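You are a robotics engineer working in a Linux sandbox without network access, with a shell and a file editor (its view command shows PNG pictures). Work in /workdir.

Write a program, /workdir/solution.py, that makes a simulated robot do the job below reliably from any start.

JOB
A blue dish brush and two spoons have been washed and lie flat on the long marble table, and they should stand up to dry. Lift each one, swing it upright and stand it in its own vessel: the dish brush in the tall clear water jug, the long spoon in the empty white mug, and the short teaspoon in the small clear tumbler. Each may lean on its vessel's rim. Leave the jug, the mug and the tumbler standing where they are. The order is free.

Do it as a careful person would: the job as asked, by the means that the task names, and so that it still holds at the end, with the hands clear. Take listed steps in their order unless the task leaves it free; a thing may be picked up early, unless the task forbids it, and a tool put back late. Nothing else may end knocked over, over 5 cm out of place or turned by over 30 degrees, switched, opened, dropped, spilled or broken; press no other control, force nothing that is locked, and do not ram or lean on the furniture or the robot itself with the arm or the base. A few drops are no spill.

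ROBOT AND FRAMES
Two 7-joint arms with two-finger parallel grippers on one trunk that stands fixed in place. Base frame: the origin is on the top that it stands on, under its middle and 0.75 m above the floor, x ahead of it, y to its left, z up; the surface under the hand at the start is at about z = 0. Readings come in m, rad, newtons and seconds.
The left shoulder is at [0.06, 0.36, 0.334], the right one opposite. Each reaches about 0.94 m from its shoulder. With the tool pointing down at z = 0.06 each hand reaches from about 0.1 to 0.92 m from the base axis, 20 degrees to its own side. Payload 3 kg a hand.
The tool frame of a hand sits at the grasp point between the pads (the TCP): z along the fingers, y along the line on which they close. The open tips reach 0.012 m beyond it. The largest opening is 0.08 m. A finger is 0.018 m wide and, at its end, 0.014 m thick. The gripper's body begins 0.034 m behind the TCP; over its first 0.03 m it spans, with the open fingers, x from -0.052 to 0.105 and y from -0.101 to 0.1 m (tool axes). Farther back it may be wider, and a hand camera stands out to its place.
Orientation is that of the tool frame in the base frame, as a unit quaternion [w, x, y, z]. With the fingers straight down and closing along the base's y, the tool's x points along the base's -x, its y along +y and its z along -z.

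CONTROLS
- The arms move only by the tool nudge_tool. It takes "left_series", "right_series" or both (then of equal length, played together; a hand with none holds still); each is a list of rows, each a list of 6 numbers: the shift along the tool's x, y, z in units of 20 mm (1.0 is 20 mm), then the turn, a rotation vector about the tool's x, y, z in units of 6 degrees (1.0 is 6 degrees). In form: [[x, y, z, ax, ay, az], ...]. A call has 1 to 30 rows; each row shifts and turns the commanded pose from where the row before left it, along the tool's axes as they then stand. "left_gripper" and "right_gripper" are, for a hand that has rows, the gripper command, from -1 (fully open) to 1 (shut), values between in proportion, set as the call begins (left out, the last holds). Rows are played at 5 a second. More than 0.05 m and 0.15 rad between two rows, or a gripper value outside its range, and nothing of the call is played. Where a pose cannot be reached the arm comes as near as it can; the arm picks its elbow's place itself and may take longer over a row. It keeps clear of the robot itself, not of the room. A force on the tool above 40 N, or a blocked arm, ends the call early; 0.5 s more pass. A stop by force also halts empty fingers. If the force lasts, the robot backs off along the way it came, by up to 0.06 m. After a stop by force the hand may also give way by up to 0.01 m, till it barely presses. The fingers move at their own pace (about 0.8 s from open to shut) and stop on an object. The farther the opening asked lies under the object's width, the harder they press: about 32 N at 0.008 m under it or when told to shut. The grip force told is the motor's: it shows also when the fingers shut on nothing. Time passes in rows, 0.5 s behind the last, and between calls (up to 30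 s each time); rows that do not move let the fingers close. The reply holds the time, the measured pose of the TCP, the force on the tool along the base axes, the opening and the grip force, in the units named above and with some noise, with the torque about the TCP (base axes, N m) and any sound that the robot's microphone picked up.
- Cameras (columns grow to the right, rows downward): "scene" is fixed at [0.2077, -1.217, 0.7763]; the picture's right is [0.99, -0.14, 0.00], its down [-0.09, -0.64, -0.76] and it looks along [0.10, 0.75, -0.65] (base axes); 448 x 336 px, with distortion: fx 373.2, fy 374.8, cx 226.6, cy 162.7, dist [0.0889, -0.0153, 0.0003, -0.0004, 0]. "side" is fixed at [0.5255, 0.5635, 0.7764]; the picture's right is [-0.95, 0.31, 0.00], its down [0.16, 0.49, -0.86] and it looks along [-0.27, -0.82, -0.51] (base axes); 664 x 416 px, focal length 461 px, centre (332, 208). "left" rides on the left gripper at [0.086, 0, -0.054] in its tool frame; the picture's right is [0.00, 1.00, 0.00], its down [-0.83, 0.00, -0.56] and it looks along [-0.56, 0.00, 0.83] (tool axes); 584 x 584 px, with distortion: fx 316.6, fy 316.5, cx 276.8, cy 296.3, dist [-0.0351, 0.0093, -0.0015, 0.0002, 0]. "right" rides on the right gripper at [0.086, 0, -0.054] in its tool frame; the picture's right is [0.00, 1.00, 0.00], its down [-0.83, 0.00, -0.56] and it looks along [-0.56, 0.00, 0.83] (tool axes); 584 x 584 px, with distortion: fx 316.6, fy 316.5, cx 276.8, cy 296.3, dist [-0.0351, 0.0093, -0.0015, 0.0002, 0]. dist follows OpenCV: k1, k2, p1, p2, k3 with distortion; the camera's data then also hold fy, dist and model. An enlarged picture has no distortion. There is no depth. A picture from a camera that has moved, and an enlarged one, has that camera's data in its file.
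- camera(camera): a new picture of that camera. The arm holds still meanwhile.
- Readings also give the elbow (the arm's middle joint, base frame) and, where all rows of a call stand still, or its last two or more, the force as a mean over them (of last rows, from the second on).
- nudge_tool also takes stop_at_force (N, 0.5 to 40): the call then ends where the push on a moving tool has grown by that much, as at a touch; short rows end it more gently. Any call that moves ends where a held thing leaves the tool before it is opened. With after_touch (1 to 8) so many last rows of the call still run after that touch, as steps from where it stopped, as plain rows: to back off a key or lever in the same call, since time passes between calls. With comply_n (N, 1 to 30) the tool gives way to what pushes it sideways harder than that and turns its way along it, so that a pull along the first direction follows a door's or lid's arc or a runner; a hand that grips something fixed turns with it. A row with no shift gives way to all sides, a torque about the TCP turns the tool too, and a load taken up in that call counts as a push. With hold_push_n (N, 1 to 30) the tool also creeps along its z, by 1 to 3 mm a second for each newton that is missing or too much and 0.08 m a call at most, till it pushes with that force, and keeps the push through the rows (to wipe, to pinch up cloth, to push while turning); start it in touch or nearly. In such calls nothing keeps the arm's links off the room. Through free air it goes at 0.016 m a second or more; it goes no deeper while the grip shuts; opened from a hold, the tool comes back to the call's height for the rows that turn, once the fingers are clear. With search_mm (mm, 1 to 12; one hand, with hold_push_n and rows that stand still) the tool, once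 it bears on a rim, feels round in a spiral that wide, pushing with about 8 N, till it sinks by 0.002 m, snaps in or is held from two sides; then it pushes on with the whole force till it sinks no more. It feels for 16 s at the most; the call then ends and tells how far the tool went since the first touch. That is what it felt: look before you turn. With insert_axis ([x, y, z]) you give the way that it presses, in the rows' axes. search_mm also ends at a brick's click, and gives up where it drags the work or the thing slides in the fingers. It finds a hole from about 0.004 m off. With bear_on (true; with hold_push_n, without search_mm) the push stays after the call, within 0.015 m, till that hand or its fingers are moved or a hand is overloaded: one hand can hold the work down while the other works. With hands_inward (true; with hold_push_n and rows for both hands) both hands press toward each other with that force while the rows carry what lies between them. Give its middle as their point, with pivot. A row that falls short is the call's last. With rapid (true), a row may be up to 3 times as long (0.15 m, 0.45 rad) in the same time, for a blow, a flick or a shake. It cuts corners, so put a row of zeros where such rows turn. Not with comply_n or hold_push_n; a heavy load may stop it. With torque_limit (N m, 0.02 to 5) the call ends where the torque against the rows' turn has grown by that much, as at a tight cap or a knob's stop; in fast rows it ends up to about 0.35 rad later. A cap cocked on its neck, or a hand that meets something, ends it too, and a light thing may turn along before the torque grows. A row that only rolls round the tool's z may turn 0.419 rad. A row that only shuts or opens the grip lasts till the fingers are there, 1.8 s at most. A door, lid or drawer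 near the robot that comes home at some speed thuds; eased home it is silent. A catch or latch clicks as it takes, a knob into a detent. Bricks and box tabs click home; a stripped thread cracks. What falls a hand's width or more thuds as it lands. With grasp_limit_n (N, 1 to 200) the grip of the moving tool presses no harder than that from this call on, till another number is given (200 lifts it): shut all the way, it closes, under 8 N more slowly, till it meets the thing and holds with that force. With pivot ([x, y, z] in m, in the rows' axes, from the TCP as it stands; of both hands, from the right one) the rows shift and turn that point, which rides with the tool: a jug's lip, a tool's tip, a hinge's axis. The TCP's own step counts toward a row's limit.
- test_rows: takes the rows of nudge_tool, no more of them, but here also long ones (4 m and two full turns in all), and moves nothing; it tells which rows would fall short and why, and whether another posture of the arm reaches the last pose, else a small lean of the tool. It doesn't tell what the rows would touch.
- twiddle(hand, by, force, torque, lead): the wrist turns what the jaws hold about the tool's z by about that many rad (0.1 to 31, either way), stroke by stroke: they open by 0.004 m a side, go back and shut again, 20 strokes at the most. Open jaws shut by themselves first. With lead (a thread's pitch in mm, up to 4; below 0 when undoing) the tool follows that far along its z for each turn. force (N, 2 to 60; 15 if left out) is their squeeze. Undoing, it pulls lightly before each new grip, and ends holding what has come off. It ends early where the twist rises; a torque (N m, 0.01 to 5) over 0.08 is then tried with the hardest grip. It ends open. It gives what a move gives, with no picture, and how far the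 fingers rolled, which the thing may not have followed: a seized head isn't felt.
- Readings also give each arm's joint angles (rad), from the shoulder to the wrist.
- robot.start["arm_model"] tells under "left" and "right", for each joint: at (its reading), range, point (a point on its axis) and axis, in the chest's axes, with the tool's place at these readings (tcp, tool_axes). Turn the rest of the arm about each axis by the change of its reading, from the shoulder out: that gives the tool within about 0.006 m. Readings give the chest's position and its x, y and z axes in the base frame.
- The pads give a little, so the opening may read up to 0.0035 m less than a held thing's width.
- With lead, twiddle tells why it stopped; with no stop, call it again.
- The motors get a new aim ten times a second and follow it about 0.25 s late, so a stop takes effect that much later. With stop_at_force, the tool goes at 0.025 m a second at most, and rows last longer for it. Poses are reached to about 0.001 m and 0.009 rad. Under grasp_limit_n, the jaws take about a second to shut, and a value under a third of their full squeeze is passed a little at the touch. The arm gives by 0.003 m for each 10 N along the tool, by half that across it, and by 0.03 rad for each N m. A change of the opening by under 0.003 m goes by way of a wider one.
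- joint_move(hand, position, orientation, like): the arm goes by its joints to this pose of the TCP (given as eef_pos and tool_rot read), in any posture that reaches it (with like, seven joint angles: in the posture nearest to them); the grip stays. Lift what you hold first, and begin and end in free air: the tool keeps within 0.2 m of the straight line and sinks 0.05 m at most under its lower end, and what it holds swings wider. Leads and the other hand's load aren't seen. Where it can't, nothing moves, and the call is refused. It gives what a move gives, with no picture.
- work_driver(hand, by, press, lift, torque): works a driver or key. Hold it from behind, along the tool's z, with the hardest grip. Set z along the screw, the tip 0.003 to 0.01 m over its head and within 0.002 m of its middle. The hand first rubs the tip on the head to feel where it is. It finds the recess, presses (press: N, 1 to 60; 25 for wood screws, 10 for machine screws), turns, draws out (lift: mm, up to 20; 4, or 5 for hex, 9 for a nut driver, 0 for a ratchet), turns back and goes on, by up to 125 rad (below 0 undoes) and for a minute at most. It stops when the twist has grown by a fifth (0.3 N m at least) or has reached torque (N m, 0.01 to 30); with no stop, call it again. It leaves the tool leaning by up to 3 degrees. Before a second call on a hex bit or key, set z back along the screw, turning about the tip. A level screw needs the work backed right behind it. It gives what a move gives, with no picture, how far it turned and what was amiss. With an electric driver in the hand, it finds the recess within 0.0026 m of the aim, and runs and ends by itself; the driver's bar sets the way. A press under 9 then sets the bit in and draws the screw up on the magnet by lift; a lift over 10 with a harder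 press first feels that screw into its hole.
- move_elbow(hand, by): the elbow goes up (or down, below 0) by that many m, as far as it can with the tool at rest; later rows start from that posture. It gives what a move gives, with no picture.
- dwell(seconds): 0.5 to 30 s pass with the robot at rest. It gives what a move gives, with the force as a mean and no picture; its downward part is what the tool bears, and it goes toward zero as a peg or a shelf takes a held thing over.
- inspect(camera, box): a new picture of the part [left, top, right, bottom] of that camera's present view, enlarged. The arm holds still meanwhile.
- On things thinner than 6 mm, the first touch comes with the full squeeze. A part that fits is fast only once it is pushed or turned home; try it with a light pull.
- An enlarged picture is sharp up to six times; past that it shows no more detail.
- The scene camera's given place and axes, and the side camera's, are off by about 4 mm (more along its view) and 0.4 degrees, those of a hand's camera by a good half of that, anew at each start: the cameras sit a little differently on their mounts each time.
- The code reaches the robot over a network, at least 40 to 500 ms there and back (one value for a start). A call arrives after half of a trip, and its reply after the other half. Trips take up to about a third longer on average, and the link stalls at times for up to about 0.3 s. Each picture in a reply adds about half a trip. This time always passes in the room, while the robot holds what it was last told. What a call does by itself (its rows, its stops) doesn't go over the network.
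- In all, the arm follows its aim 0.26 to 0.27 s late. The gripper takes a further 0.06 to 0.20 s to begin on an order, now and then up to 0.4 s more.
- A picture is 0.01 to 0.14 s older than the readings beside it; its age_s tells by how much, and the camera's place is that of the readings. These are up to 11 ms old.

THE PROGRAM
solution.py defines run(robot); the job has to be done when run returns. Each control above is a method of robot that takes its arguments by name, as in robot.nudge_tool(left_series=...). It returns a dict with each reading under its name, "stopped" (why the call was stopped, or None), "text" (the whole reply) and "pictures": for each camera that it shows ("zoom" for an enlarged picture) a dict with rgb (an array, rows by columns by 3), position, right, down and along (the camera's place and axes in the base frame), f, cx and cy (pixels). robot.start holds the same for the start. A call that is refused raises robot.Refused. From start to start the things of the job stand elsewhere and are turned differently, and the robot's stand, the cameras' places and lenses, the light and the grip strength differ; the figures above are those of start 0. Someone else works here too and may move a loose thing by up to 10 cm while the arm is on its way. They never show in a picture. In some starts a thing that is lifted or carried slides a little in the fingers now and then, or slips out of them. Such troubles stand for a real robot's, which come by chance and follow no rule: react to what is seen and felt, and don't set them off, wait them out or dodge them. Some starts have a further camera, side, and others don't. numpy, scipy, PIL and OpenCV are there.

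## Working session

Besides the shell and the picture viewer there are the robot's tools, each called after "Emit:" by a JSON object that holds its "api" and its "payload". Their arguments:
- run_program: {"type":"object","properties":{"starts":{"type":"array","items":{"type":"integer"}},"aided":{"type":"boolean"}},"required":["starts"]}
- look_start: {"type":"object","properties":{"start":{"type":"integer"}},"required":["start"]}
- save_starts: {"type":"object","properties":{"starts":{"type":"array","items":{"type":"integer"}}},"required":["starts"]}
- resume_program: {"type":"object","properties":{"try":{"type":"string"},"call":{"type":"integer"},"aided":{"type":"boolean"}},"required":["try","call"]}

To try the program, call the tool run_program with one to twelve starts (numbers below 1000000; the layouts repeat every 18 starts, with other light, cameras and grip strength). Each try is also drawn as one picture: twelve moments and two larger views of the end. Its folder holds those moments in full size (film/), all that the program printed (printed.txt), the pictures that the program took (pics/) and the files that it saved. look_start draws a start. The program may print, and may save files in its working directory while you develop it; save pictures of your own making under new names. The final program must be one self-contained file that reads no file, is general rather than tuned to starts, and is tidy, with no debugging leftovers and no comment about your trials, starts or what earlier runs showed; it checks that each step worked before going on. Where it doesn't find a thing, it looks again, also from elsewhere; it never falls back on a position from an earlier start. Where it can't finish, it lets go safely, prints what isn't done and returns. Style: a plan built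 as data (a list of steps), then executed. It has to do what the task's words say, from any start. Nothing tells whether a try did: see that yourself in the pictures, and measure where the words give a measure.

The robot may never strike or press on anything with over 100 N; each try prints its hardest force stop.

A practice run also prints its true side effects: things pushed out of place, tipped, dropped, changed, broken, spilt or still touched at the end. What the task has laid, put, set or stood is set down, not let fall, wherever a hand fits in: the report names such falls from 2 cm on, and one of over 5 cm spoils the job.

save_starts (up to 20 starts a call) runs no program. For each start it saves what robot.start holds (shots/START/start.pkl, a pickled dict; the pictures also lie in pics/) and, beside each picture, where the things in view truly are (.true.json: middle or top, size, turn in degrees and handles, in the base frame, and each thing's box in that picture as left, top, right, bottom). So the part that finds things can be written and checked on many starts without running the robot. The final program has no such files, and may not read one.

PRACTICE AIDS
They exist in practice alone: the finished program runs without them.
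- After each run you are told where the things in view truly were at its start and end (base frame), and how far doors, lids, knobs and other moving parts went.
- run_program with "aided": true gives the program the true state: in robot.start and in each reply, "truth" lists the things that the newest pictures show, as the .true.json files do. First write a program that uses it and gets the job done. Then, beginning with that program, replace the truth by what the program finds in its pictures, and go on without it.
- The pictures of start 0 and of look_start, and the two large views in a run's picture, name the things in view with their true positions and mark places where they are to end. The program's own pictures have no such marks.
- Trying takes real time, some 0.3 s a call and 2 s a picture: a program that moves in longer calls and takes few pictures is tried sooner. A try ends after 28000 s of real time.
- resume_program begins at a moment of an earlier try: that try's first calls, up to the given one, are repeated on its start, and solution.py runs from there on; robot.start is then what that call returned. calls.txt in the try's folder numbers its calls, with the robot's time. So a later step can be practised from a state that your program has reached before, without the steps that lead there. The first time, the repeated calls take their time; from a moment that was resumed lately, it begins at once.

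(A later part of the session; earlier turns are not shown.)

```bash
cd /workdir && cat src/job.py
```

```text
# ---------------------------------------------------------------- the job
FOLDED = np.array([0, -0.7, 0, 2.25, 0, 1.55, 0])
EMPTY = 0.0006
BRINK = 0.13  # nothing is lifted nearer to the table's edge than this
Pick = namedtuple('Pick', 'cost arm grasp way')
Goal = namedtuple('Goal', 'cost spot skims')
Shift = namedtuple('Shift', 'cost pick way spot skims')


class Scene:
    """What is known of the things, and the ways that it leaves the arms."""

    def __init__(self, rig):
        self.rig, self.table, self.clutter = rig, None, []
        self.spots, self.stood, self.failed = {}, {}, {arm: [] for arm in OTHER}
        self.arms, self.parks, self.arm, self.held, self.eyes = [], {}, None, None, []

    def solids(self, without):
        """All that is in the way. A vessel that is yet to be found may be anywhere."""
        found = [solid for name, spot in self.spots.items() if name not in without for solid in solids_of(name, spot)]
        anywhere = [block(self.table.place([0.18, 0]), vessel.top + 0.03, 0, Table.HALF - [0.18, 0]) for name, vessel in VESSELS.items() if name not in self.spots]
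        return found + anywhere + self.clutter + list(self.stood.values())

    def find(self, name, sights, without, last=None):
        """The best match of a thing on the open table, or close to where it last was."""
        taken = self.clutter + [block(spot.centre, 1, VESSELS[other].outer) if other in VESSELS else solids_of(other, spot)[0]
                                for other, spot in self.spots.items() if other != name and other not in without]

        def free(points):
            return np.min([block_distance(points, solid) for solid in taken] + [self.table.inset(points) + 0.04], 0) > 0.004

        bounds = self.table.place(np.array([-Table.HALF, [Table.HALF[0], Table.OPEN]])) if last is None else last.centre + [[-0.03], [0.03]]
        return find(name, sights, bounds.min(0)[:2], bounds.max(0)[:2], free, self.rig.rng, last)

    def space(self, arm, without=(), width=None, load=None):
        other = self.rig.q(OTHER[arm]) if arm == self.arm else self.parks[OTHER[arm]]
        return Space(arm, self.rig.q(arm), other, self.table, self.solids(without), width or self.rig.width(arm), load, self.failed[arm])

    def choose_parks(self):
        """Ranks the arms by their nearness to the work, and finds each a posture out of the way."""
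        work = self.table.place([0, -0.25])
        self.arms = sorted(OTHER, key=lambda arm: np.linalg.norm(SHOULDER * MIRROR[arm] - work))
        for self.arm in self.arms:
            q = FOLDED + np.outer(np.linspace(-2.6, 2.6, 27), np.eye(7)[0])
            places = ball_places(self.arm, q, BALLS[BALLS[:, 0] >= 2])[..., :2]
            away = np.min([np.linalg.norm(places - point[:2], axis=-1) for point in (work, 0 * UP)], (0, 2)) - 0.02 * np.abs(q[:, 0]) + 1
            self.parks[self.arm] = q[np.argmax(np.where(self.space(self.arm).gap(q, TRAVEL) > 0, away, 0))]

    def picks(self, arm, name, grasps, height, most):
        """Ways for an arm to come down on a utensil with one of these grasps, best first."""
        space = self.space(arm, [name], UTENSILS[name].opening)
        options = descents(space, name, self.spots[name], grasps, height)
        return [Pick(way.cost, arm, options[way.index][2], way) for way in clear_ways(space, options, CLOSE, most=most)]

    def inset(self, name, spot):
        return self.table.inset(spot.centre + np.outer([-0.35, 0.35], length_of(name) * heading(spot.yaw))).min()

    def lifting_pick(self, able, name):
        picks = (pick for arm, grasps in able.items() for pick in self.picks(arm, name, grasps, lift_height(name), 18))
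        return next((pick for pick in picks if pick.cost < 10), None)

    def placing(self, arm, name, seat, onward=False):
        """The best way for an arm to stand a utensil in its vessel, with its stance, or None. Onward: from where the hand is."""
        vessel, centre, space = VESSELS[HOMES[name]], self.spots[HOMES[name]].centre, self.space(arm, [name], UTENSILS[name].opening)
        options = [(placing_path(seat_hold(name, seat), vessel, stance, centre), cost, stance) for stance, cost in stances(name, vessel, centre, self.table.bounds)]
        if onward:
            aim = self.rig.aim[arm]
            options = [([aim, *path[1:]], cost + 30 * apart(aim, path[0]), stance) for path, cost, stance in options if apart(aim, path[0]) < 0.04]
        ways = clear_ways(space, options, CLOSE / (1 + onward), space.q if onward else None)
        return (ways[0], options[ways[0].index][2]) if ways else None

    def able_grips(self, name):
        """The arms and the places on its handle by which a utensil can be stood in its vessel."""
        return ((arm, back) for arm in self.arms for back in UTENSILS[name].grips
                if self.placing(arm, name, seat_of(name, lifting_grasps(name)[0]._replace(back=back))))

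    def able_grasps(self, name):
        grips = list(self.able_grips(name))
        return {arm: [grasp for grasp in lifting_grasps(name) if (arm, grasp.back) in grips] for arm, _ in grips}

    def bars(self, name):
        """Whether this utensil, once it stands, would leave no way to the vessel of another."""
        others = [other for other in HOMES if other != name and other not in self.stood and any(self.able_grips(other))]
        self.stood[name] = stood_solid(name, VESSELS[HOMES[name]], self.spots[HOMES[name]].centre)
        barred = not all(any(self.able_grips(other)) for other in others)
        del self.stood[name]
        return barred

    def clearance(self, name, moves, turns):
        """For moves of a lying utensil: its gap to all else along the way, and the room for a hand over it at the end."""
        here, share, along = self.spots[name], np.linspace(0, 1, 13)[:, None, None], sections(name, 7)[0][:, :1]
        points = (here.centre + share * moves)[:, :, None] + along * heading(here.yaw + share[..., 0] * turns)[:, :, None]
        clear = np.min([block_distance(points, solid) for solid in self.solids([name, self.held])] + [self.table.inset(points) + 0.01]
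                       + [rod_distance(points, *MAST[3][:2]) - MAST[3][2]], (0, 3))
        return clear, np.min([rod_distance(points[-1] + 0.09 * UP, a, b) - radius for a, b, radius in FEET + MAST[2:]], (0, 2))

    def free_spots(self, able, name):
        """Clear spots round a utensil; those where one of these arms could lift it are the cheapest."""
        here = self.spots[name]
        moves = np.vstack([0 * UP] + [ring(far, 12 if far < 0.15 else 20) for far in (0.04, 0.08, 0.12, 0.17, 0.23, 0.31)])
        moves, turns = np.repeat(moves, 15, 0), np.tile(np.radians(np.arange(-175, 176, 25)), len(moves))
        clear, room = self.clearance(name, moves, turns)
        usable = np.flatnonzero((clear[-1] > 0.03) & (room > -0.01))
        costs = 8 * np.linalg.norm(moves, axis=1) + 0.7 * np.abs(turns) + 40 * np.clip(0.06 - np.minimum(clear[-1], room + 0.02), 0, 0.1)
        skims = clear.min(0) >= np.minimum(clear[0] - 0.002, 0.028)
        goals = [Goal(costs[i] + 3 * (not skims[i]), here._replace(centre=here.centre + moves[i], yaw=here.yaw + turns[i]), skims[i]) for i in usable]
        costs = np.array([goal.cost for goal in goals])
        totals = np.full(len(goals), np.inf)
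        for arm, grasps in able.items():
            paths = [plumb_path(name, grasps[0], goal.spot, lift_height(name)) for goal in goals]
            for way in clear_ways(self.space(arm, [name], UTENSILS[name].opening), list(zip(paths, costs + 2 * self.arms.index(arm))), 0.012, most=80):
                totals[way.index] = min(totals[way.index], way.cost)
        brink = np.array([np.interp(self.inset(name, goal.spot), [0, BRINK, BRINK + 0.01, BRINK + 0.06], [16, 6, 1, 0]) for goal in goals])
        places = np.c_[8 * moves, 0.7 * heading(turns)][usable]
        onward = (2 * cross_distance(places, places) + totals - costs + brink).min(1, initial=20)
        totals = np.where(np.isfinite(totals), totals, 25 + 0.5 * costs + onward) + brink
        return [goals[i]._replace(cost=totals[i]) for i in np.argsort(totals)[:150]]

    def layings(self, arm, name, grasp, goals, height):
        """Ways for an arm that holds a utensil in this grasp to lay it at one of these goals."""
        options = [(plumb_path(name, grasp, goal.spot, height), goal.cost) for goal in goals]
        return clear_ways(self.space(arm, [name], UTENSILS[name].opening), options, CLOSE, most=1)

    def shifting(self, able, name):
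        """A pick anywhere on a utensil, and a way to take it to a better spot: skimming the table if it can be."""
        picks = [pick._replace(cost=pick.cost + 2 * rank) for rank, arm in enumerate(self.arms)
                 for pick in self.picks(arm, name, shifting_grasps(name), HOVER, 120)]
        kinds = {}
        for pick in sorted(picks, key=lambda pick: pick.cost):
            kinds.setdefault((pick.arm, *np.round(pick.way.first / 1.2), round(pick.grasp.tilt * 2), round(pick.grasp.back / 0.04)), pick)
        goals = [goal for goal in self.free_spots(able, name) if apart(lying(goal.spot), lying(self.spots[name])) > 0.008]
        near, options = [goal for goal in goals if goal.skims], []
        for pick in list(kinds.values())[:25] if goals else []:
            if any(shift.cost < pick.cost + goals[0].cost + 1 for shift in options):
                break
            skims = [(skim_path(pick.way.poses[-1], grasp_hold(name, settled(pick.grasp)), goal.spot), goal.cost) for goal in near]
            ways = clear_ways(self.space(pick.arm, [name], UTENSILS[name].opening), skims, CLOSE, pick.way.last, 1)
            options += [Shift(pick.cost + way.cost, pick, way, near[way.index].spot, True) for way in ways]
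            if 0.38 < pick.grasp.back / length_of(name) < 0.5 and abs(pick.grasp.skew) < 0.3:
                ways = self.layings(pick.arm, name, pick.grasp, goals, 1.5 * HOVER)
                options += [Shift(pick.cost + way.cost + 6, pick, way, goals[way.index].spot, False) for way in ways]
        return min(options, key=lambda shift: shift.cost, default=None)

    def pulls(self, name):
        """Straight moves that take a utensil into the open without touching other things, with their costs."""
        moves = np.vstack([ring(far, 16) for far in (0.08, 0.12, 0.16)])
        clear, room = self.clearance(name, moves, np.zeros(len(moves)))
        costs = 40 * (np.clip(0.08 - clear[-1], 0, 1) + np.clip(0.1 - room, 0, 1)) + 10 * np.linalg.norm(moves, axis=1)
        return [(moves[i], costs[i]) for i in np.argsort(costs) if clear[:, i].min() > min(clear[0, i] - 0.003, 0.022) and room[i] > -0.01]

    def dragging(self, name):
        """An arm and a way for it to draw a utensil into the open with one fingertip, or None."""
        options, pulls = [], self.pulls(name)[:6]
        for arm in self.arms:
            space = self.space(arm, [name], WIDE_OPEN)
            drags = [(drag_path(pose, move), cost) for pose in pressings(space, name, self.spots[name], self.rig.rng) for move, cost in pulls]
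            options += [(way, arm) for way in clear_ways(space, drags, CLOSE)]
        return min(options, key=lambda option: option[0].cost, default=None)

    def raking(self, name, seat):
        """A way for the working arm to draw a utensil into the open with the head of the brush that it holds, or None."""
        spot, hold = self.spots[name], seat_hold(RAKE, seat)
        pulls = [(move, cost + 4 * (unit(move) @ heading(spot.yaw)) ** 2) for move, cost in self.pulls(name) if abs(unit(move) @ heading(spot.yaw)) < 0.7]
        rakes = [(rake_path(hold, spot, move, *np.radians([turn, slope, roll])), cost + abs(turn) / 25 + (65 - slope) / 15 + abs(roll) / 60)
                 for (move, cost), turn, slope, roll in product(pulls[:8], (0, -25, 25, -50, 50), (65, 55, 45), (0, -40, 40, -90, 90, 180))]
        return next(iter(clear_ways(self.space(self.arm, [name, RAKE], load=load_of(RAKE, seat)), rakes, 2 * CLOSE)), None)

    def seen_from(self, q, cells, reach):
        """How well the working hand's camera sees each cell of the table in each posture."""
        axes, origins = link_frames(self.arm, q)
        eye = origins[:, 7] + axes[:, 7] @ CAMERA_PLACE
        ray = cells - eye[:, None]
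        local, far = ray @ (axes[:, 7] @ CAMERA_AXES), np.linalg.norm(ray, axis=-1)
        across, down = local[..., 0] / np.maximum(local[..., 2], 1e-3), local[..., 1] / np.maximum(local[..., 2], 1e-3)
        inside = (np.abs(across) < 0.78) & (down > -0.8) & (down < 0.2) & ((np.abs(across) > 0.2) | (self.held is None))
        arms = [np.c_[ball_places(OTHER[self.arm], self.rig.q(OTHER[self.arm]), BALLS)[0], BALLS[:, 4]], BASES]
        own = BALLS[BALLS[:, 0] <= 4]
        for k, places in enumerate(ball_places(self.arm, q, own)):
            balls = np.vstack(arms + [np.c_[places, own[:, 4]]])
            offset = balls[:, :3] - eye[k]
            along = np.clip(unit(ray[k]) @ offset.T, 0, far[k][:, None])
            inside[k] &= (dot(offset, offset) - 2 * along * (unit(ray[k]) @ offset.T) + along ** 2 > balls[:, 3] ** 2).all(1)
        return inside * np.clip(2.7 * (1 - far / reach), 0, 1) * np.clip(4 * (-ray[..., 2] / far - 0.6), 0, 1)

    def lookout(self, space, cells, need, reach):
        """The posture from which the hand camera sees most of the cells that need a look, and how well it sees each."""
        rng, count = self.rig.rng, 500
        target = cells[rng.choice(len(cells), count, p=need / need.sum())]
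        eye = target + np.c_[rng.normal(0, 0.09, (count, 2)), rng.uniform(0.42 * reach, 0.5, count)]
        rot, pos = camera_pose(eye, target + np.c_[rng.normal(0, 0.06, (count, 2)), np.zeros(count)], heading(rng.uniform(0, 2 * np.pi, count)))
        q = postures(self.arm, rot, pos, ROLLS).reshape(count, -1, 7)
        effort = np.where(slack(q) > 0.2, np.linalg.norm(q - space.q, axis=-1), np.inf)
        q, effort = q[np.arange(count), effort.argmin(1)], effort.min(1)
        effort += sum(5 * np.exp(-np.linalg.norm(eye - earlier, axis=1) / 0.06) for earlier in self.eyes[-5:])
        keep = np.argsort(effort)[:min(250, np.isfinite(effort).sum())]
        keep = keep[space.gap(q[keep], TRAVEL) > 0]
        if not len(keep):
            raise Setback('there is no place to look from')
        seen = self.seen_from(q[keep], cells, reach)
        best = np.argmax((seen @ need + 0.01) / (1 + 0.12 * effort[keep]))
        self.eyes.append(eye[keep[best]])
        return q[keep[best]], seen[best]


class Job:
    """The steps of the job. Each checks what it did, and raises a Setback if that is not as planned."""

    def __init__(self, robot):
        self.rig = Rig(robot)
        self.scene = Scene(self.rig)
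        self.seat = self.pick = self.stance = None
        self.retreat, self.doubted, self.put_off, self.stuck, self.done = [], {*UTENSILS, *VESSELS}, Counter(), set(), set()

    # ------------------------------------------------------------ moving
< truncated lines 215-310 >
...a, self.rig.start) for camera, picture in self.rig.start['pictures'].items()]
        scene.table = find_table(fixed)
        scene.choose_parks()
        self.use(scene.arms[0])
        cells = scene.table.cells(0.05)
        need = np.interp(scene.table.local(cells)[:, 1], [0.1, 0.35], [1, 0.1])
        sights = [self.go_and_look(cells, need) for _ in range(7)]
        scene.table = find_table(fixed + sights)
        scene.clutter = [*find_boxes(fixed + sights, scene.table), block(scene.table.place([0.16, Table.OPEN + 0.22]), 0.27, 0, (0.22, 0.22))]
        note('table', scene.table.centre, [np.r_[scene.table.local(b[:3]), b[4:7]] for b in scene.clutter[:-1]])
        for name in [*VESSELS, *UTENSILS]:
            self.locate(name, sights, cells, need, 4)

    def locate(self, name, sights, cells, need, rounds):
        """Finds a thing in these pictures or in further ones, and makes sure of it from close by; tells whether it did."""
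        for _ in range(rounds):
            guess = self.scene.find(name, sights[-16:], self.doubted)
            note('guess', name, guess.quality, guess.view, error(name, guess.spot))
            if guess.quality > 0.62:
                sights.append(self.look_at(points_of(name, guess.spot)))
                found = self.scene.find(name, sights[-1:], self.doubted, guess.spot)
                note('close', name, found.quality, found.view, error(name, found.spot))
                if found.quality > max(0.55, 1.55 - guess.quality) and found.view > 0.3 and same_spot(name, found.spot, guess.spot, 0.012):
                    self.scene.spots[name] = found.spot
                    self.doubted.discard(name)
                    return True
            sights.append(self.go_and_look(cells, need))
        return False

    def stands(self, name):
        """Whether a utensil is seen to stand in its vessel, from two places."""
        vessel, spot = HOMES[name], self.scene.spots[HOMES[name]]
        points, seen = np.vstack([points_of(vessel, spot), points_of(vessel, spot) + 0.05 * UP]), []
        while len(seen) < 4 and sum(quality > 0.6 for quality in seen) < 2:
            seen.append(standing(name, self.look_at(points) if seen else self.look(), spot.centre, self.rig.rng))
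        note('stands', name, np.array(seen))
        return sorted(seen)[-2] > 0.6

    def search(self, name):
        """Looks for a thing anew, first round where it last was. A utensil that got lost over its vessel may stand in it."""
        scene = self.scene
        cells = scene.table.cells(0.04)
        need = 0.02 * (scene.table.local(cells)[:, 1] < Table.OPEN)
        if name in scene.spots:
            need += np.exp(-np.linalg.norm(cells - scene.spots[name].centre, axis=1) ** 2 / 0.03)
        if self.locate(name, [self.go_and_look(cells, need)], cells, need, 3 if name in scene.stood else 6):
            scene.stood.pop(name, None)
        elif name in scene.stood and self.stands(name):
            self.done.add(name)
            scene.spots.pop(name, None)
            raise Setback(f'the {name} stands already')
        else:
            raise NoRoom(f'the {name} is not to be found')

    def recheck(self, name, sight, tolerance):
        """A thing has to be where it was; tells the small move from where it was thought to be."""
        old = new = self.scene.spots[name]
        if name in VESSELS or match(name, [sight], old, self.rig.rng, 1).view > 0.3:
            quality, view, new = self.scene.find(name, [sight], self.doubted, old)
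            note('recheck', name, quality, view, error(name, new))
            if quality < (0.52 if name == 'mug' else 0.35) or view < 0.2 or not same_spot(name, old, new, tolerance):
                self.doubted.add(name)
                raise Setback(f'the {name} is not where it was')
        self.scene.spots[name] = new if name in UTENSILS else old._replace(centre=new.centre)
        return compose(lying(new), inverse(lying(old)))

    def measure_seat(self, sight):
        seat, quality = seat_seen(self.held, sight, self.rig.pose(self.arm), self.rig.width(self.arm), self.seat, self.rig.rng)
        note('seat', self.held, quality, np.r_[1000 * seat.back, np.degrees(seat[1:4])].round(), seat_error(self.held, seat, self.rig.pose(self.arm)))
        if quality < 0.35:
            raise Setback(f'the {self.held} is not seen in the hand')
        self.seat = seat

    # ------------------------------------------------------------ handling
    def follow_up(self, way, onward=()):
        self.scene.failed[self.arm].append(way.first)
        self.travel(way.first)
        if not self.rig.reaches(self.arm, [*way.poses, *onward]):
            raise Setback(f'the {self.arm} hand cannot follow its way')

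    def approach(self, arm, way, opening, onward=()):
        """Takes the opened hand to the start of a way that it can follow. Till a grip succeeds, the posture counts as a poor one."""
        self.use(arm)
        self.rig.grip(arm, opening)
        self.follow_up(way, onward)

    def take(self, name, pick, onward=()):
        """Goes down to a lying utensil and grips it."""
        poses = pick.way.poses
        self.approach(pick.arm, pick.way, UTENSILS[name].opening, onward)
        if apart(poses[0], poses[2]) > 0.02:
            self.recheck(name, self.look(), 0.02)
            self.retreat = poses[:1]
            self.move(poses[1:3])
        change = self.recheck(name, self.look(), 0.015)
        poses = [compose(change, pose) for pose in poses]
        self.retreat = poses[-2::-1]
        self.move(poses[2:5], 0.005, stop_at_force=4)
        touch = self.feel_down(poses[-1], 0.003, 0)
        self.doubted.add(name)
        if touch is not None and touch > 0.0025:
            raise Setback(f'the fingers came down on something beside the {name}')
        self.recheck(name, self.look(), 0.012)
        self.rig.grip(self.arm, 0)
        note('width', self.rig.width(self.arm), touch)
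        if self.rig.width(self.arm) < EMPTY:
            raise Setback(f'the fingers shut beside the {name}')
        self.scene.failed[self.arm].pop()
        self.doubted.discard(name)
        self.scene.held, self.seat = name, seat_of(name, pick.grasp)
        self.seat = self.seat._replace(roll=self.seat.roll + self.scene.spots[name].lie)

    def lay(self, way, spot, slope=0.0):
        """Lays the held utensil at a spot; where it slopes, its low end first."""
        name, rest = self.held, way.poses[-1]
        self.travel(way.first)
        reach = length_of(name) - self.seat.back
        arc = [reach * (np.sin(angle) * UP + (1 - np.cos(angle)) * heading(spot.yaw)) for angle in np.linspace(slope, 0, 5)]
        self.rig.slide(self.arm, [shifted(rest, by + 0.002 * UP) for by in [arc[0] + 0.03 * UP, *arc]], 0.005, stop_at_force=8)
        self.scene.spots[name], self.retreat = spot, way.poses[-2::-1]
        self.let_go(UTENSILS[name].opening)

    def drag(self, name, way, arm):
        """Sets a fingertip on a utensil that cannot be gripped where it lies, and draws it out."""
        note('drag', arm, name, way.cost, way.poses[3][1], way.poses[3][0][2], way.poses[-2][1] - way.poses[3][1])
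        self.approach(arm, way, WIDE_OPEN)
        change = self.recheck(name, self.look(), 0.015)
        _, near, above, press, _, end, clear = (compose(change, pose) for pose in way.poses)
        self.retreat = [near, clear]
        self.move([near, above], 0.01)
        touch = self.feel_down(press, 0.004, 0.015)
        note('touch', touch)
        self.doubted.add(name)
        if touch is None:
            raise Setback(f'the fingertip did not come down on the {name}')
        self.retreat = None
        self.move([shifted(pose, (touch - 0.001) * UP) for pose in (press, end)], 0.005, stop_at_force=15)
        self.retreat = [clear]
        self.back_off()

    def shift(self, name, shift):
        """Grips a utensil and lays it at a better spot."""
        note('shift', shift.pick.arm, name, shift.pick.grasp, 'skim' if shift.skims else 'HIGH', shift.spot, shift.cost)
        path = shift.way.poses
        self.take(name, shift.pick, path[1:-3:2] if shift.skims else [])
        if shift.skims:
            self.retreat = None
            self.move([shifted(self.rig.aim[self.arm], SKIM * UP), *path[1:-3]], 0.012)
            self.rig.slide(self.arm, path[-3:-2], 0.002, stop_at_force=3)
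            self.scene.spots[name], self.retreat = shift.spot, path[-2:]
            self.let_go(UTENSILS[name].opening)
        else:
            self.back_off()
            self.lay(shift.way, shift.spot)
        self.recheck(name, self.look(), 0.03)

    def make_room(self, name, vessel):
        """Finds a way to grip a utensil near its handle's end, moving it first to where there is one."""
        self.stuck.discard(name)
        for turn in range(6):
            for thing in [thing for thing in (*VESSELS, name) if thing in self.doubted]:
                self.search(thing)
            if not turn and self.put_off[name] < 4 and self.scene.bars(name):
                self.put_off[name] += 1
                raise NoRoom(f'the {name} would stand in the way of another')
            able = self.scene.able_grasps(name)
            if not able:
                raise NoRoom(f'neither hand can get over the {vessel}')
            self.pick = self.scene.lifting_pick(able, name)
            if self.pick and self.scene.inset(name, self.scene.spots[name]) > BRINK:
                return
            shift = self.scene.shifting(able, name)
            if self.pick and not (shift and shift.skims and self.scene.inset(name, shift.spot) > self.scene.inset(name, self.scene.spots[name]) + 0.02):
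                return
            if shift and shift.cost > 24 and not self.put_off[name]:
                self.put_off[name] += 1
                raise NoRoom(f'the {name} is better left till there is more room')
            if shift and shift.pick.cost < 12:
                self.shift(name, shift)
            elif drag := self.scene.dragging(name):
                self.drag(name, *drag)
            else:
                self.stuck.add(name)
                break
        raise NoRoom(f'there is no room to lift the {name}')

    def lift(self, name, vessel):
        """Grips a utensil near its handle's end and raises it."""
        note('lift', self.pick.arm, name, self.pick.grasp, self.pick.cost)
        self.take(name, self.pick)
        self.back_off()
        self.look(at_load=True)

    def rake(self, *_):
        """With the head of the held brush, draws out whatever lies where no finger gets at it."""
        for name in sorted(self.stuck - {RAKE}):
            for _ in range(4):
                way = self.scene.raking(name, self.seat)
                if not way:
                    break
                note('rake', self.arm, name, way.cost, way.poses[2][1], way.poses[2][0][2], way.poses[-2][1] - way.poses[2][1])
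                self.follow_up(way)
                self.recheck(name, self.look(), 0.015)
                self.doubted.add(name)
                self.retreat = None
                self.move(way.poses[1:], 0.007, stop_at_force=6)
                self.retreat = []
                self.search(name)
                if self.scene.clearance(name, np.zeros((1, 3)), np.zeros(1))[1][0] > 0.03:
                    break
            self.stuck.discard(name)

    def path(self, vessel):
        return placing_path(seat_hold(self.held, self.seat), VESSELS[vessel], self.stance, self.scene.spots[vessel].centre)

    def bring(self, name, vessel):
        """Carries the held utensil to above its vessel, and makes sure of both."""
        for _ in range(4):
            for thing in sorted(self.doubted & VESSELS.keys()):
                self.search(thing)
            found = self.scene.placing(self.arm, name, self.seat)
            if not found:
                raise Setback(f'there is no room for the hand over the {vessel}')
            note('place', found[0].cost)
            self.scene.failed[self.arm].append(found[0].first)
            self.travel(found[0].first)
            self.recheck(vessel, self.look(at_load=True), 0.03)
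            found = self.scene.placing(self.arm, name, self.seat, onward=True)
            if found and self.rig.reaches(self.arm, found[0].poses[1:]):
                self.stance = found[1]
                return
        raise Setback(f'the {name} cannot be brought in line with the {vessel}')

    def lower(self, name, vessel):
        """Swings the held utensil upright and lets it down onto the vessel's floor."""
        _, over, inside, floor, *_ = self.path(vessel)
        self.move([over])
        self.retreat = [over]
        if self.feel_down(inside, 0, 0) is not None:
            raise Setback(f'the {name} met something at the rim of the {vessel}')
        self.recheck(vessel, self.look(), 0.015)
        touch = self.feel_down(floor, 0.01, 0.015)
        note('floor', touch)
        self.check()
        if touch is None:
            raise Setback(f'the {name} did not meet the floor of the {vessel}')
        self.seat = self.seat._replace(back=self.seat.back - touch - 0.001)

    def release(self, name, vessel):
        """Leans the utensil toward the rim and leaves it there."""
        *_, floor, leaning, half, clear = self.path(vessel)
        self.move([floor])
        self.rig.slide(self.arm, [leaning], 0.005, stop_at_force=3)
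        self.retreat = [half, clear]
        self.lose(name)
        self.let_go(UTENSILS[name].opening)
        if not self.stands(name):
            raise Setback(f'the {name} is not seen in the {vessel}')
        del self.scene.spots[name]
        self.done.add(name)

    def put_down(self):
        """Lays the held utensil on a free part of the table."""
        name, (back, pitch, *_) = self.held, self.seat
        side = 1 if pitch > -np.pi / 4 else -1
        grasp = Grasp(0, back, min(np.pi / 2 - side * pitch, np.pi / 4), side, 0.0)
        goals = self.scene.free_spots(self.scene.able_grasps(name), name)
        ways = self.scene.layings(self.arm, name, grasp, goals, 1.5 * HOVER if balanced(name, back) else lift_height(name))
        if not ways:
            raise Setback(f'there is no room to put the {name} down')
        self.lay(ways[0], goals[ways[0].index].spot, np.pi / 2 - grasp.tilt - side * pitch)
        self.doubted.add(name)

    def recover(self, keep):
        """Gets the hand clear after a setback; what it holds is kept if it is this thing, or else put down."""
        if self.held and self.rig.pose(self.arm)[1][2] > HOVER and (self.retreat is not None):
            self.rig.grip(self.arm, 0)
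            self.back_off()
            if self.held != keep or balanced(self.held, self.seat.back):
                self.put_down()
        else:
            if self.held:
                self.doubted.add(self.held)
            self.let_go(max(self.rig.width(self.arm), min(self.rig.width(self.arm) + 0.024, UTENSILS[RAKE].opening)))
```

```bash
cd /workdir && sed -n 208,314p src/job.py
```

```text
    def __init__(self, robot):
        self.rig = Rig(robot)
        self.scene = Scene(self.rig)
        self.seat = self.pick = self.stance = None
        self.retreat, self.doubted, self.put_off, self.stuck, self.done = [], {*UTENSILS, *VESSELS}, Counter(), set(), set()

    # ------------------------------------------------------------ moving
    @property
    def arm(self):
        return self.scene.arm

    @property
    def held(self):
        return self.scene.held

    def space(self):
        return self.scene.space(self.arm, [self.held], load=load_of(self.held, self.seat) if self.held else None)

    def use(self, arm):
        """Makes this the working arm, with the other one folded away."""
        self.scene.arm = OTHER[arm]
        if np.abs(self.rig.q(self.arm) - self.scene.parks[self.arm]).max() > 0.2:
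            self.travel(self.scene.parks[self.arm])
        self.scene.arm = arm

    def travel(self, q):
        self.rig.travel(self.space(), q, self.check)

    def move(self, poses, step=0.02, **options):
        self.check(self.rig.slide(self.arm, poses, step, **options))

    def lose(self, name):
        """The held utensil is taken to be under the hand, and in its vessel if that is near, till it is seen."""
        scene, home = self.scene, self.scene.spots[HOMES[name]].centre
        scene.held, scene.spots[name] = None, Spot(self.rig.pose(self.arm)[1] * [1, 1, 0], scene.spots[name].yaw)
        if np.linalg.norm(scene.spots[name].centre - home) < 0.12:
            scene.stood[name] = stood_solid(name, VESSELS[HOMES[name]], home)
        self.doubted.add(name)

    def check(self, stopped=None):
        """What was held has to be in the hand still, and a move has to have come to its end."""
        if self.held and (self.rig.width(self.arm) < EMPTY or 'left the tool' in (self.rig.state['stopped'] or '')):
            name = self.held
            self.lose(name)
            raise Setback(f'the {name} slipped out of the fingers')
        if stopped:
            raise Setback(f'the {self.arm} hand did not get through: {stopped}')

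    def feel_down(self, pose, early, late):
        """Lowers the tool to this pose and on till it touches; tells how far above the pose that was, or None."""
        before = np.inf
        for high, step in ((early, 0.005), (-late, 0.0015)):
            while self.rig.slide(self.arm, [shifted(pose, high * UP)], step, stop_at_force=3):
                self.check()
                height = self.rig.pose(self.arm)[1][2] - pose[1][2]
                if abs(height) < 0.0015 or height > before - 0.0015:
                    return height
                before = height
        return None

    def back_off(self):
        """Takes the hand back along its way in, from where it now is; straight up if there is none."""
        poses, self.retreat = self.retreat, []
        height = self.rig.aim[self.arm][1][2]
        poses = [shifted(self.rig.aim[self.arm], HOVER * UP)] if poses is None else [pose for pose in poses if pose[1][2] > height]
        if poses:
            self.move(poses, 0.015)

    def let_go(self, opening):
        self.scene.held = None
        self.rig.grip(self.arm, opening)
        self.back_off()

    # ------------------------------------------------------------ looking
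    def look(self, at_load=False):
        """A picture from the working hand. A vessel that it should show, and does not, is doubted from now on."""
        sight = Sight(self.rig.picture(self.arm), self.arm, self.rig.state)
        if at_load:
            self.measure_seat(sight)
        if self.held:
            rot, pos = compose(self.rig.pose(self.arm), seated(self.held, self.seat))
            sight.hide(edges_at(sight, self.held, rot[None], pos[None])[0][0])
        for name in VESSELS.keys() - self.doubted:
            found = match(name, [sight], self.scene.spots[name], self.rig.rng, 4)
            if found.view > 0.9 and found.quality < 0.25:
                note('doubt', name, found.quality, found.view)
                self.doubted.add(name)
        return sight

    def go_and_look(self, cells, need, reach=0.8):
        """Takes the hand camera to where it sees most of the cells that need a look, and lessens their need."""
        q, seen = self.scene.lookout(self.space(), cells, need, reach)
        self.travel(q)
        need *= 1 - 0.7 * seen
        return self.look()

    def look_at(self, points):
        return self.go_and_look(points, np.ones(len(points)), 0.65 if self.held else 0.52)

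    def survey(self):
        """Finds the table and what stands in the way, and gathers pictures of all of it."""
        scene = self.scene
        fixed = [Sight(picture, camera, self.rig.start) for camera, picture in self.rig.start['pictures'].items()]
        scene.table = find_table(fixed)
        scene.choose_parks()
        self.use(scene.arms[0])
        cells = scene.table.cells(0.05)
```

```bash
cd /workdir && cat src/things.py src/room.py src/shapes.py src/main.py src/dev.py
```

```text
# ---------------------------------------------------------------- the things of the job
# A utensil's frame: x toward its bowl or head, z up as it lies, the origin on the table under its middle.
# spine: place along x, half width, height of the middle, half thickness, height where it is widest.
# grips: distances from the handle's end, best first; lies: the turns about its length at which it can come to rest.
Utensil = namedtuple('Utensil', 'spine grips opening lies')
SPOON_SPINE = np.array([
    (-94.5, 3.5, 3, 2, 3), (-90, 5.6, 3, 2, 3), (-70, 5.5, 3, 2, 3), (-50, 5.2, 5, 2, 5), (-30, 4.6, 9, 2, 9), (0, 3.3, 15, 2, 15),
    (25, 2.8, 17, 2, 17), (32, 4, 15, 2, 15), (37, 10.5, 12, 4, 14), (46, 17.2, 9, 6, 14), (62, 20.4, 7, 7, 13), (78, 16.7, 9, 6, 14),
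    (89, 10.8, 12, 3, 14), (94.5, 5.4, 14, 2, 14)]) / 1000
BRUSH_SPINE = np.array([
    (-126, 3, 7, 3, 7), (-123, 8.3, 7, 5, 7), (-115, 12, 7, 7, 7), (-80, 12.5, 9, 8, 9), (-45, 12.2, 14, 8, 14), (-22, 10.8, 19, 8, 19),
    (0, 9, 24, 7, 24), (25, 7.8, 29, 6, 29), (50, 8, 33, 6, 33), (76, 10.3, 33, 6, 33), (83, 15, 20, 19, 29), (99, 21.5, 20, 19, 29),
    (114, 17, 20, 19, 29), (122, 7, 16, 13, 29)]) / 1000
UTENSILS = {'dish brush': Utensil(BRUSH_SPINE, (0.029, 0.021), 0.046, (0, 1.75, -1.75, 2.45, -2.45, np.pi)),
            'spoon': Utensil(SPOON_SPINE, (0.06, 0.046, 0.032), 0.036, (0, np.pi)),
            'teaspoon': Utensil(SPOON_SPINE * 0.74, (0.037, 0.028, 0.018), 0.032, (0, np.pi))}
# Heights of the rim and the floor, radii of the opening and the body, the handle's reach from the axis.
Vessel = namedtuple('Vessel', 'top floor inner outer handle')
VESSELS = {'water jug': Vessel(0.21, 0.008, 0.047, 0.061, 0.115), 'tumbler': Vessel(0.092, 0.014, 0.036, 0.04, 0.0),
           'mug': Vessel(0.095, 0.01, 0.036, 0.04, 0.078)}
HOMES = {'teaspoon': 'tumbler', 'spoon': 'mug', 'dish brush': 'water jug'}
RAKE = 'dish brush'
Spot = namedtuple('Spot', 'centre yaw lie', defaults=[0])


def length_of(name):
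    return np.ptp(UTENSILS[name].spine[:, 0])


def section(name, back):
    """A utensil's middle line, half width and half thickness at this distance from its handle's end."""
    spine = UTENSILS[name].spine
    along = spine[0, 0] + np.asarray(back)
    wide, high, thick = (np.interp(along, spine[:, 0], spine[:, k]) for k in (1, 2, 3))
    return np.stack([along, 0 * along, high], -1), wide, thick


def sections(name, count):
    return section(name, np.linspace(0, length_of(name), count))


def skin_of(name):
    points, wide, thick = sections(name, 60)
    return np.concatenate([points + np.c_[0 * wide, a * wide, b * thick] for a, b, _ in ring(1, 8)])


@cache
def resting(name, lie):
    """The pose of a thing that has come to rest in this lie, along the x axis."""
    if not lie:
        return np.eye(3), np.zeros(3)
    skin = skin_of(name) @ turned([1, 0, 0], lie).T
    slope, offset = np.polyfit(skin[:, 0], skin[:, 1], 1)
    rots = turned([0, 1, 0], np.linspace(-0.2, 0.2, 81)) @ turned(UP, -slope)
    heights = rots[:, 2] @ skin.T
    best = np.argmin(rots[:, 2] @ (skin.mean(0) + [0.16 * length_of(name), 0, 0]) - heights.min(1))
    return rots[best] @ turned([1, 0, 0], lie), np.array([0, -offset, -heights[best].min()])


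def solids_of(name, spot):
    if name in VESSELS:
        vessel = VESSELS[name]
        wall = block(spot.centre, vessel.top, vessel.outer, hole=vessel.inner)
        if name != 'water jug':
            return [wall, block(spot.centre, 0.9 * vessel.top, max(vessel.handle, vessel.outer))]
        reach = (vessel.handle - 0.02) / 2
        return [wall, block(spot.centre, 0.85 * vessel.top, vessel.outer),
                block(spot.centre + reach * heading(spot.yaw), 0.9 * vessel.top, 0.022, (reach, 0), spot.yaw)]
    spine = UTENSILS[name].spine
    return [block(spot.centre, (spine[:, 2] + spine[:, 3]).max(), spine[:, 1].max(), (0.8 * spine[-1, 0], 0), spot.yaw)]


def points_of(name, spot):
    """Points round a vessel's rim or along a lying utensil."""
    points = ring(VESSELS[name].inner, 12) + VESSELS[name].top * UP if name in VESSELS else sections(name, 12)[0]
    return spot.centre + points @ turned(UP, spot.yaw).T


def stood_solid(name, vessel, centre):
    """What a utensil can take up in its vessel, whichever way it leans."""
    slant = np.hypot(vessel.top - vessel.floor, 1.5 * vessel.inner)
    return block(centre, vessel.floor + length_of(name), vessel.inner * (1.5 * length_of(name) / slant - 0.5))


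# ---------------------------------------------------------------- the table
class Table:
    """The table stands in a corner: one wall along its far side, the other beyond its left end."""
    HALF = np.array([0.38, 0.7])
    OPEN = 0.28  # from here on, the corner is crowded with other things

    def __init__(self, centre):
        self.centre = np.array([centre[0], centre[1], 0.0])
        self.facing = 1.0 if centre[0] > 0 else -1.0
        corners = self.place(np.array([[-1.2, -1.2], self.HALF + [0.028, 0.15]]))
        self.bounds = corners.min(0), corners.max(0) + 0.95 * UP

    def place(self, local):
        """From the table's own axes, x toward the wall and y toward the corner, to the base frame."""
        return self.centre + self.facing * np.pad(np.asarray(local, float), [(0, 0)] * (np.ndim(local) - 1) + [(0, 1)])

    def local(self, points):
        return self.facing * (np.asarray(points) - self.centre)[..., :2]

    def inset(self, points):
        return (self.HALF - np.abs(self.local(points))).min(-1)

    def cells(self, size):
        x, y = (np.arange(size / 2 - half, half, size) for half in self.HALF)
        return self.place(np.stack(np.meshgrid(x, y), -1).reshape(-1, 2))




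# ---------------------------------------------------------------- how the things look
# Kinds of edge, as mixtures of the cues: runs this way, faintly darker inside, much darker inside, dark line, bluer inside.
STEEL, BLUE, GLASS, SHADED, GLAZE = np.array([(0.55, 0, 0.45, 0, 0), (0.45, 0, 0.1, 0, 0.45), (0.45, 0, 0, 0.55, 0), (0.55, 0.45, 0, 0, 0), (0.8, -0.2, 0, 0, 0)])
# Rings that show on a vessel: radius, height, kind, and how far a spout stands out opposite the handle.
RINGS = {'water jug': ((0.049, 0.209, GLASS, 0.013), (0.0475, 0.0, SHADED, 0)), 'tumbler': ((0.039, 0.091, GLASS, 0), (0.0262, 0.003, GLASS, 0)),
         'mug': ((0.0345, 0.093, SHADED, 0), (0.04, 0.093, GLAZE, 0))}
# How well a thing agrees with its edges in a clear picture.
CLEAR = {'water jug': 0.7, 'tumbler': 0.72, 'mug': 0.75, 'dish brush': 0.8, 'spoon': 0.66, 'teaspoon': 0.66}


def edges_of(name, eyes):
    """The starts, ends and kinds of the pieces of a thing's edges, as seen from each of these points of its own frame."""
    if name in VESSELS:
        angle = np.linspace(0, 2 * np.pi, 33)
        spout = np.exp(-((angle[:, None] - np.pi) / 0.34) ** 2)
        rings = np.array([(radius + out * spout) * heading(angle) + height * UP for radius, height, _, out in RINGS[name]])
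        return rings[:, :-1].reshape(1, -1, 3), rings[:, 1:].reshape(1, -1, 3), np.repeat([ring[2] for ring in RINGS[name]], 32, 0)
    spine = UTENSILS[name].spine
    x, wide, middle, thick, waist = np.insert(spine, range(1, len(spine)), (spine[1:] + spine[:-1]) / 2, 0).T
    line = np.c_[x, 0 * x, waist]
    right = unit(np.cross(np.gradient(line, axis=0), eyes[:, None] - line))
    sides = []
    for out in (right, -right):
        radii = np.stack(np.broadcast_arrays(0, wide, np.abs(middle + np.sign(out[..., 2]) * thick - waist)), -1)
        sides.append(line + radii * unit(radii * out))
    corners = np.concatenate([sides[0], sides[1][:, ::-1]], 1)
    return corners, np.roll(corners, -1, 1), np.tile(BLUE if name == 'dish brush' else STEEL, (corners.shape[1], 1))


def edges_at(sight, name, rot, pos):
    """The edges of a thing in each of these poses, in the base frame."""
    starts, ends, kinds = edges_of(name, ((sight.eye - pos)[:, None] @ rot)[:, 0])
    return *(points @ np.swapaxes(rot, 1, 2) + pos[:, None] for points in (starts, ends)), kinds


def agreement(sight, name, rot, pos, mask=None, above=-1):
    """For each of these poses of a thing: how much the picture speaks for it, and the share of its edges that are in view."""
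    starts, ends, kinds = edges_at(sight, name, rot, pos)
    middle, cues = sight.cues(starts, ends)
    scores, shown = dot(cues, kinds), lookup(sight.shown if mask is None else mask, middle) * (starts[..., 2] > above)
    if name in UTENSILS:
        opposite = np.roll(np.arange(len(kinds))[::-1], -1)
        scores, shown = scores - 0.8 * np.maximum(scores - scores[:, opposite], 0), shown * shown[:, opposite]
    return (scores * shown).mean(1), shown.mean(1)


def climb(merit, start, spread, rng, rounds, count):
    """The values round these with the highest merit, and that merit."""
    cloud = start + spread * np.vstack([0 * start, rng.normal(size=(3 * count, len(start)))])
    for shrink in 0.3 * 0.75 ** np.arange(rounds):
        merits = merit(cloud)
        order = np.argsort(-merits)[:count // 6]
        elite = cloud[order]
        parents = np.tile(elite, (5, 1))
        steps = rng.uniform(-0.5, 0.5, (len(parents), 1)) * (rng.permutation(parents) - parents) + shrink * spread * rng.normal(size=parents.shape)
        cloud = np.vstack([elite, parents + steps])
    return elite[0], merits[order[0]]
PLAN = [('teaspoon', 'tumbler', (Job.make_room, Job.lift, Job.bring, Job.lower, Job.release)),
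        ('spoon', 'mug', (Job.make_room, Job.lift, Job.bring, Job.lower, Job.release)),
        ('dish brush', 'water jug', (Job.make_room, Job.lift, Job.bring, Job.lower, Job.release))]


def attempt(step, *arguments):
    """Tells what went wrong in a step, if anything did."""
    try:
        step(*arguments)
    except Setback as setback:
        note('SETBACK', setback)
        return setback
    return None


def run(robot):
    job = Job(spy(robot))
    job.survey()
    tries, waiting = dict.fromkeys(HOMES, 10), set()
    while pending := [task for task in PLAN if task[0] not in job.done and tries[task[0]]]:
        if all(task[0] in waiting for task in pending):
            waiting.clear()
        name, vessel, steps = next(task for task in pending if task[0] not in waiting)
        LOG['task'] = name
        if time.time() - LOG['t0'] > 2000: break
        tries[name] -= 1
        setback = next(filter(None, (note('--', step.__name__, name) or attempt(step, job, name, vessel) for step in steps[2 * bool(job.held):])), None)
        if not setback:
            waiting.clear()
            continue
        any(not attempt(job.recover, name if tries[name] % 2 else None) for _ in range(3))
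        if not job.held and (isinstance(setback, NoRoom) or tries[name] % 4 == 0):
            waiting.add(name)
    for name in HOMES:
        if name not in job.done:
            print('NOT DONE', name)
import time, json, pickle, resource
np.set_printoptions(precision=3, suppress=True, linewidth=200)
LOG = {'t0': time.time(), 'n': 0, 'truth': {}}
def note(*a):
    a = [tuple(round(float(v), 3) for v in x) if type(x).__name__ == 'Grasp' else round(float(x), 3) if isinstance(x, float) else x for x in a]
    print('[%d/%d %ds %dM]' % (LOG['n'], LOG.get('pic', 0), time.time() - LOG['t0'], resource.getrusage(0).ru_maxrss / 1024), *a, flush=True, file=None if LOG.get('loud') else open('notes.txt', 'a'))
def remember(reply):
    for t in reply.get('truth', []):
        if t['name'] == 'mug' and 'mug' in LOG['truth'] and np.linalg.norm(np.subtract(t['centre'], LOG['truth']['mug']['centre'])) > 0.17: continue
        if t['name'] in UTENSILS or t['name'] in VESSELS: LOG['truth'][t['name']] = t
def error(name, spot):
    t = LOG['truth'].get(name)
    if spot is None: return None
    if not t: return 'at %.3f %.3f %.0f lie %.1f' % (*spot.centre[:2], np.degrees(spot.yaw), spot.lie)
    a = np.radians(t['yaw']); e = (spot.centre - np.array(t['centre']) + heading(a) * {'water jug': 0.025, 'mug': 0.017}.get(name, 0)) @ turned(UP, a) * 1000
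    return 'e %.0f %.0f' % (e[0], e[1]) + ('' if name in ('mug', 'tumbler') else ' %.0f' % ((np.degrees(spot.yaw - a) + 180) % 360 - 180)) + (' lie %.0f/%.0f' % (np.degrees(spot.lie), t['tilt']) if spot.lie or t['tilt'] > 30 else '')
def seat_error(name, seat, pose):
    t = LOG['truth'].get(name)
    if not t: return ''
    R, p = compose(pose, seated(name, seat)); cz = {'spoon': 0.009, 'teaspoon': 0.007, 'dish brush': 0.02}[name]
    return 'e %.0f %.0f %.0f' % tuple((p + R @ [0, 0, cz] - t['centre']) @ R * 1000)
def keep(camera, picture, state):
    import inspect
    A = LOG.setdefault('all', [])
    A.append(dict(n=LOG['n'], camera=camera, why=[f.function for f in inspect.stack()[3:9]], task=LOG.get('task'), picture={k: v for k, v in picture.items() if k != 'rgb'}, state={k: v for k, v in state.items() if k not in ('pictures', 'truth', 'text', 'arm_model')}, truth=dict(LOG['truth'])))
    cv2.imwrite('s%03d.png' % (len(A) - 1), np.asarray(picture['rgb'])[..., ::-1]); pickle.dump(A, open('sights.pkl', 'wb'))
class spy:
    def __init__(s, robot):
        s.r, s.start, s.Refused, s.f = robot, robot.start, robot.Refused, open('log.jsonl', 'w'); remember(s.start); s.last = s.start
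        for c, p in s.start['pictures'].items(): keep(c, p, s.start)
    def __getattr__(s, k):
        def call(**kw):
            try: r = getattr(s.r, k)(**kw)
            except s.Refused as e:
                note('REFUSED', k, e); s.f.write(json.dumps({'n': LOG['n'], 'call': k, 'kw': kw, 'refused': str(e)}) + '\n'); raise
            LOG['n'] += 1; remember(r)
            if k == 'camera': keep(kw['camera'], r['pictures'][kw['camera']], s.last); LOG['pic'] = len(LOG['all']) - 1
            elif 'left_eef_pos' in r: s.last = r
            s.f.write(json.dumps({'n': LOG['n'], 'call': k, 'kw': kw, 'reply': {a: b for a, b in r.items() if a not in ('pictures',) and (a != 'text' or k == 'test_rows')}}, default=str) + '\n'); s.f.flush()
            if k == 'test_rows' and 'fall short' in r['text']: note('TEST', r['text'][:200])
            if r.get('stopped') and 'as much as was asked' not in r['stopped']: note('STOP', k, r['stopped'][:200])
            return r
        return call
```

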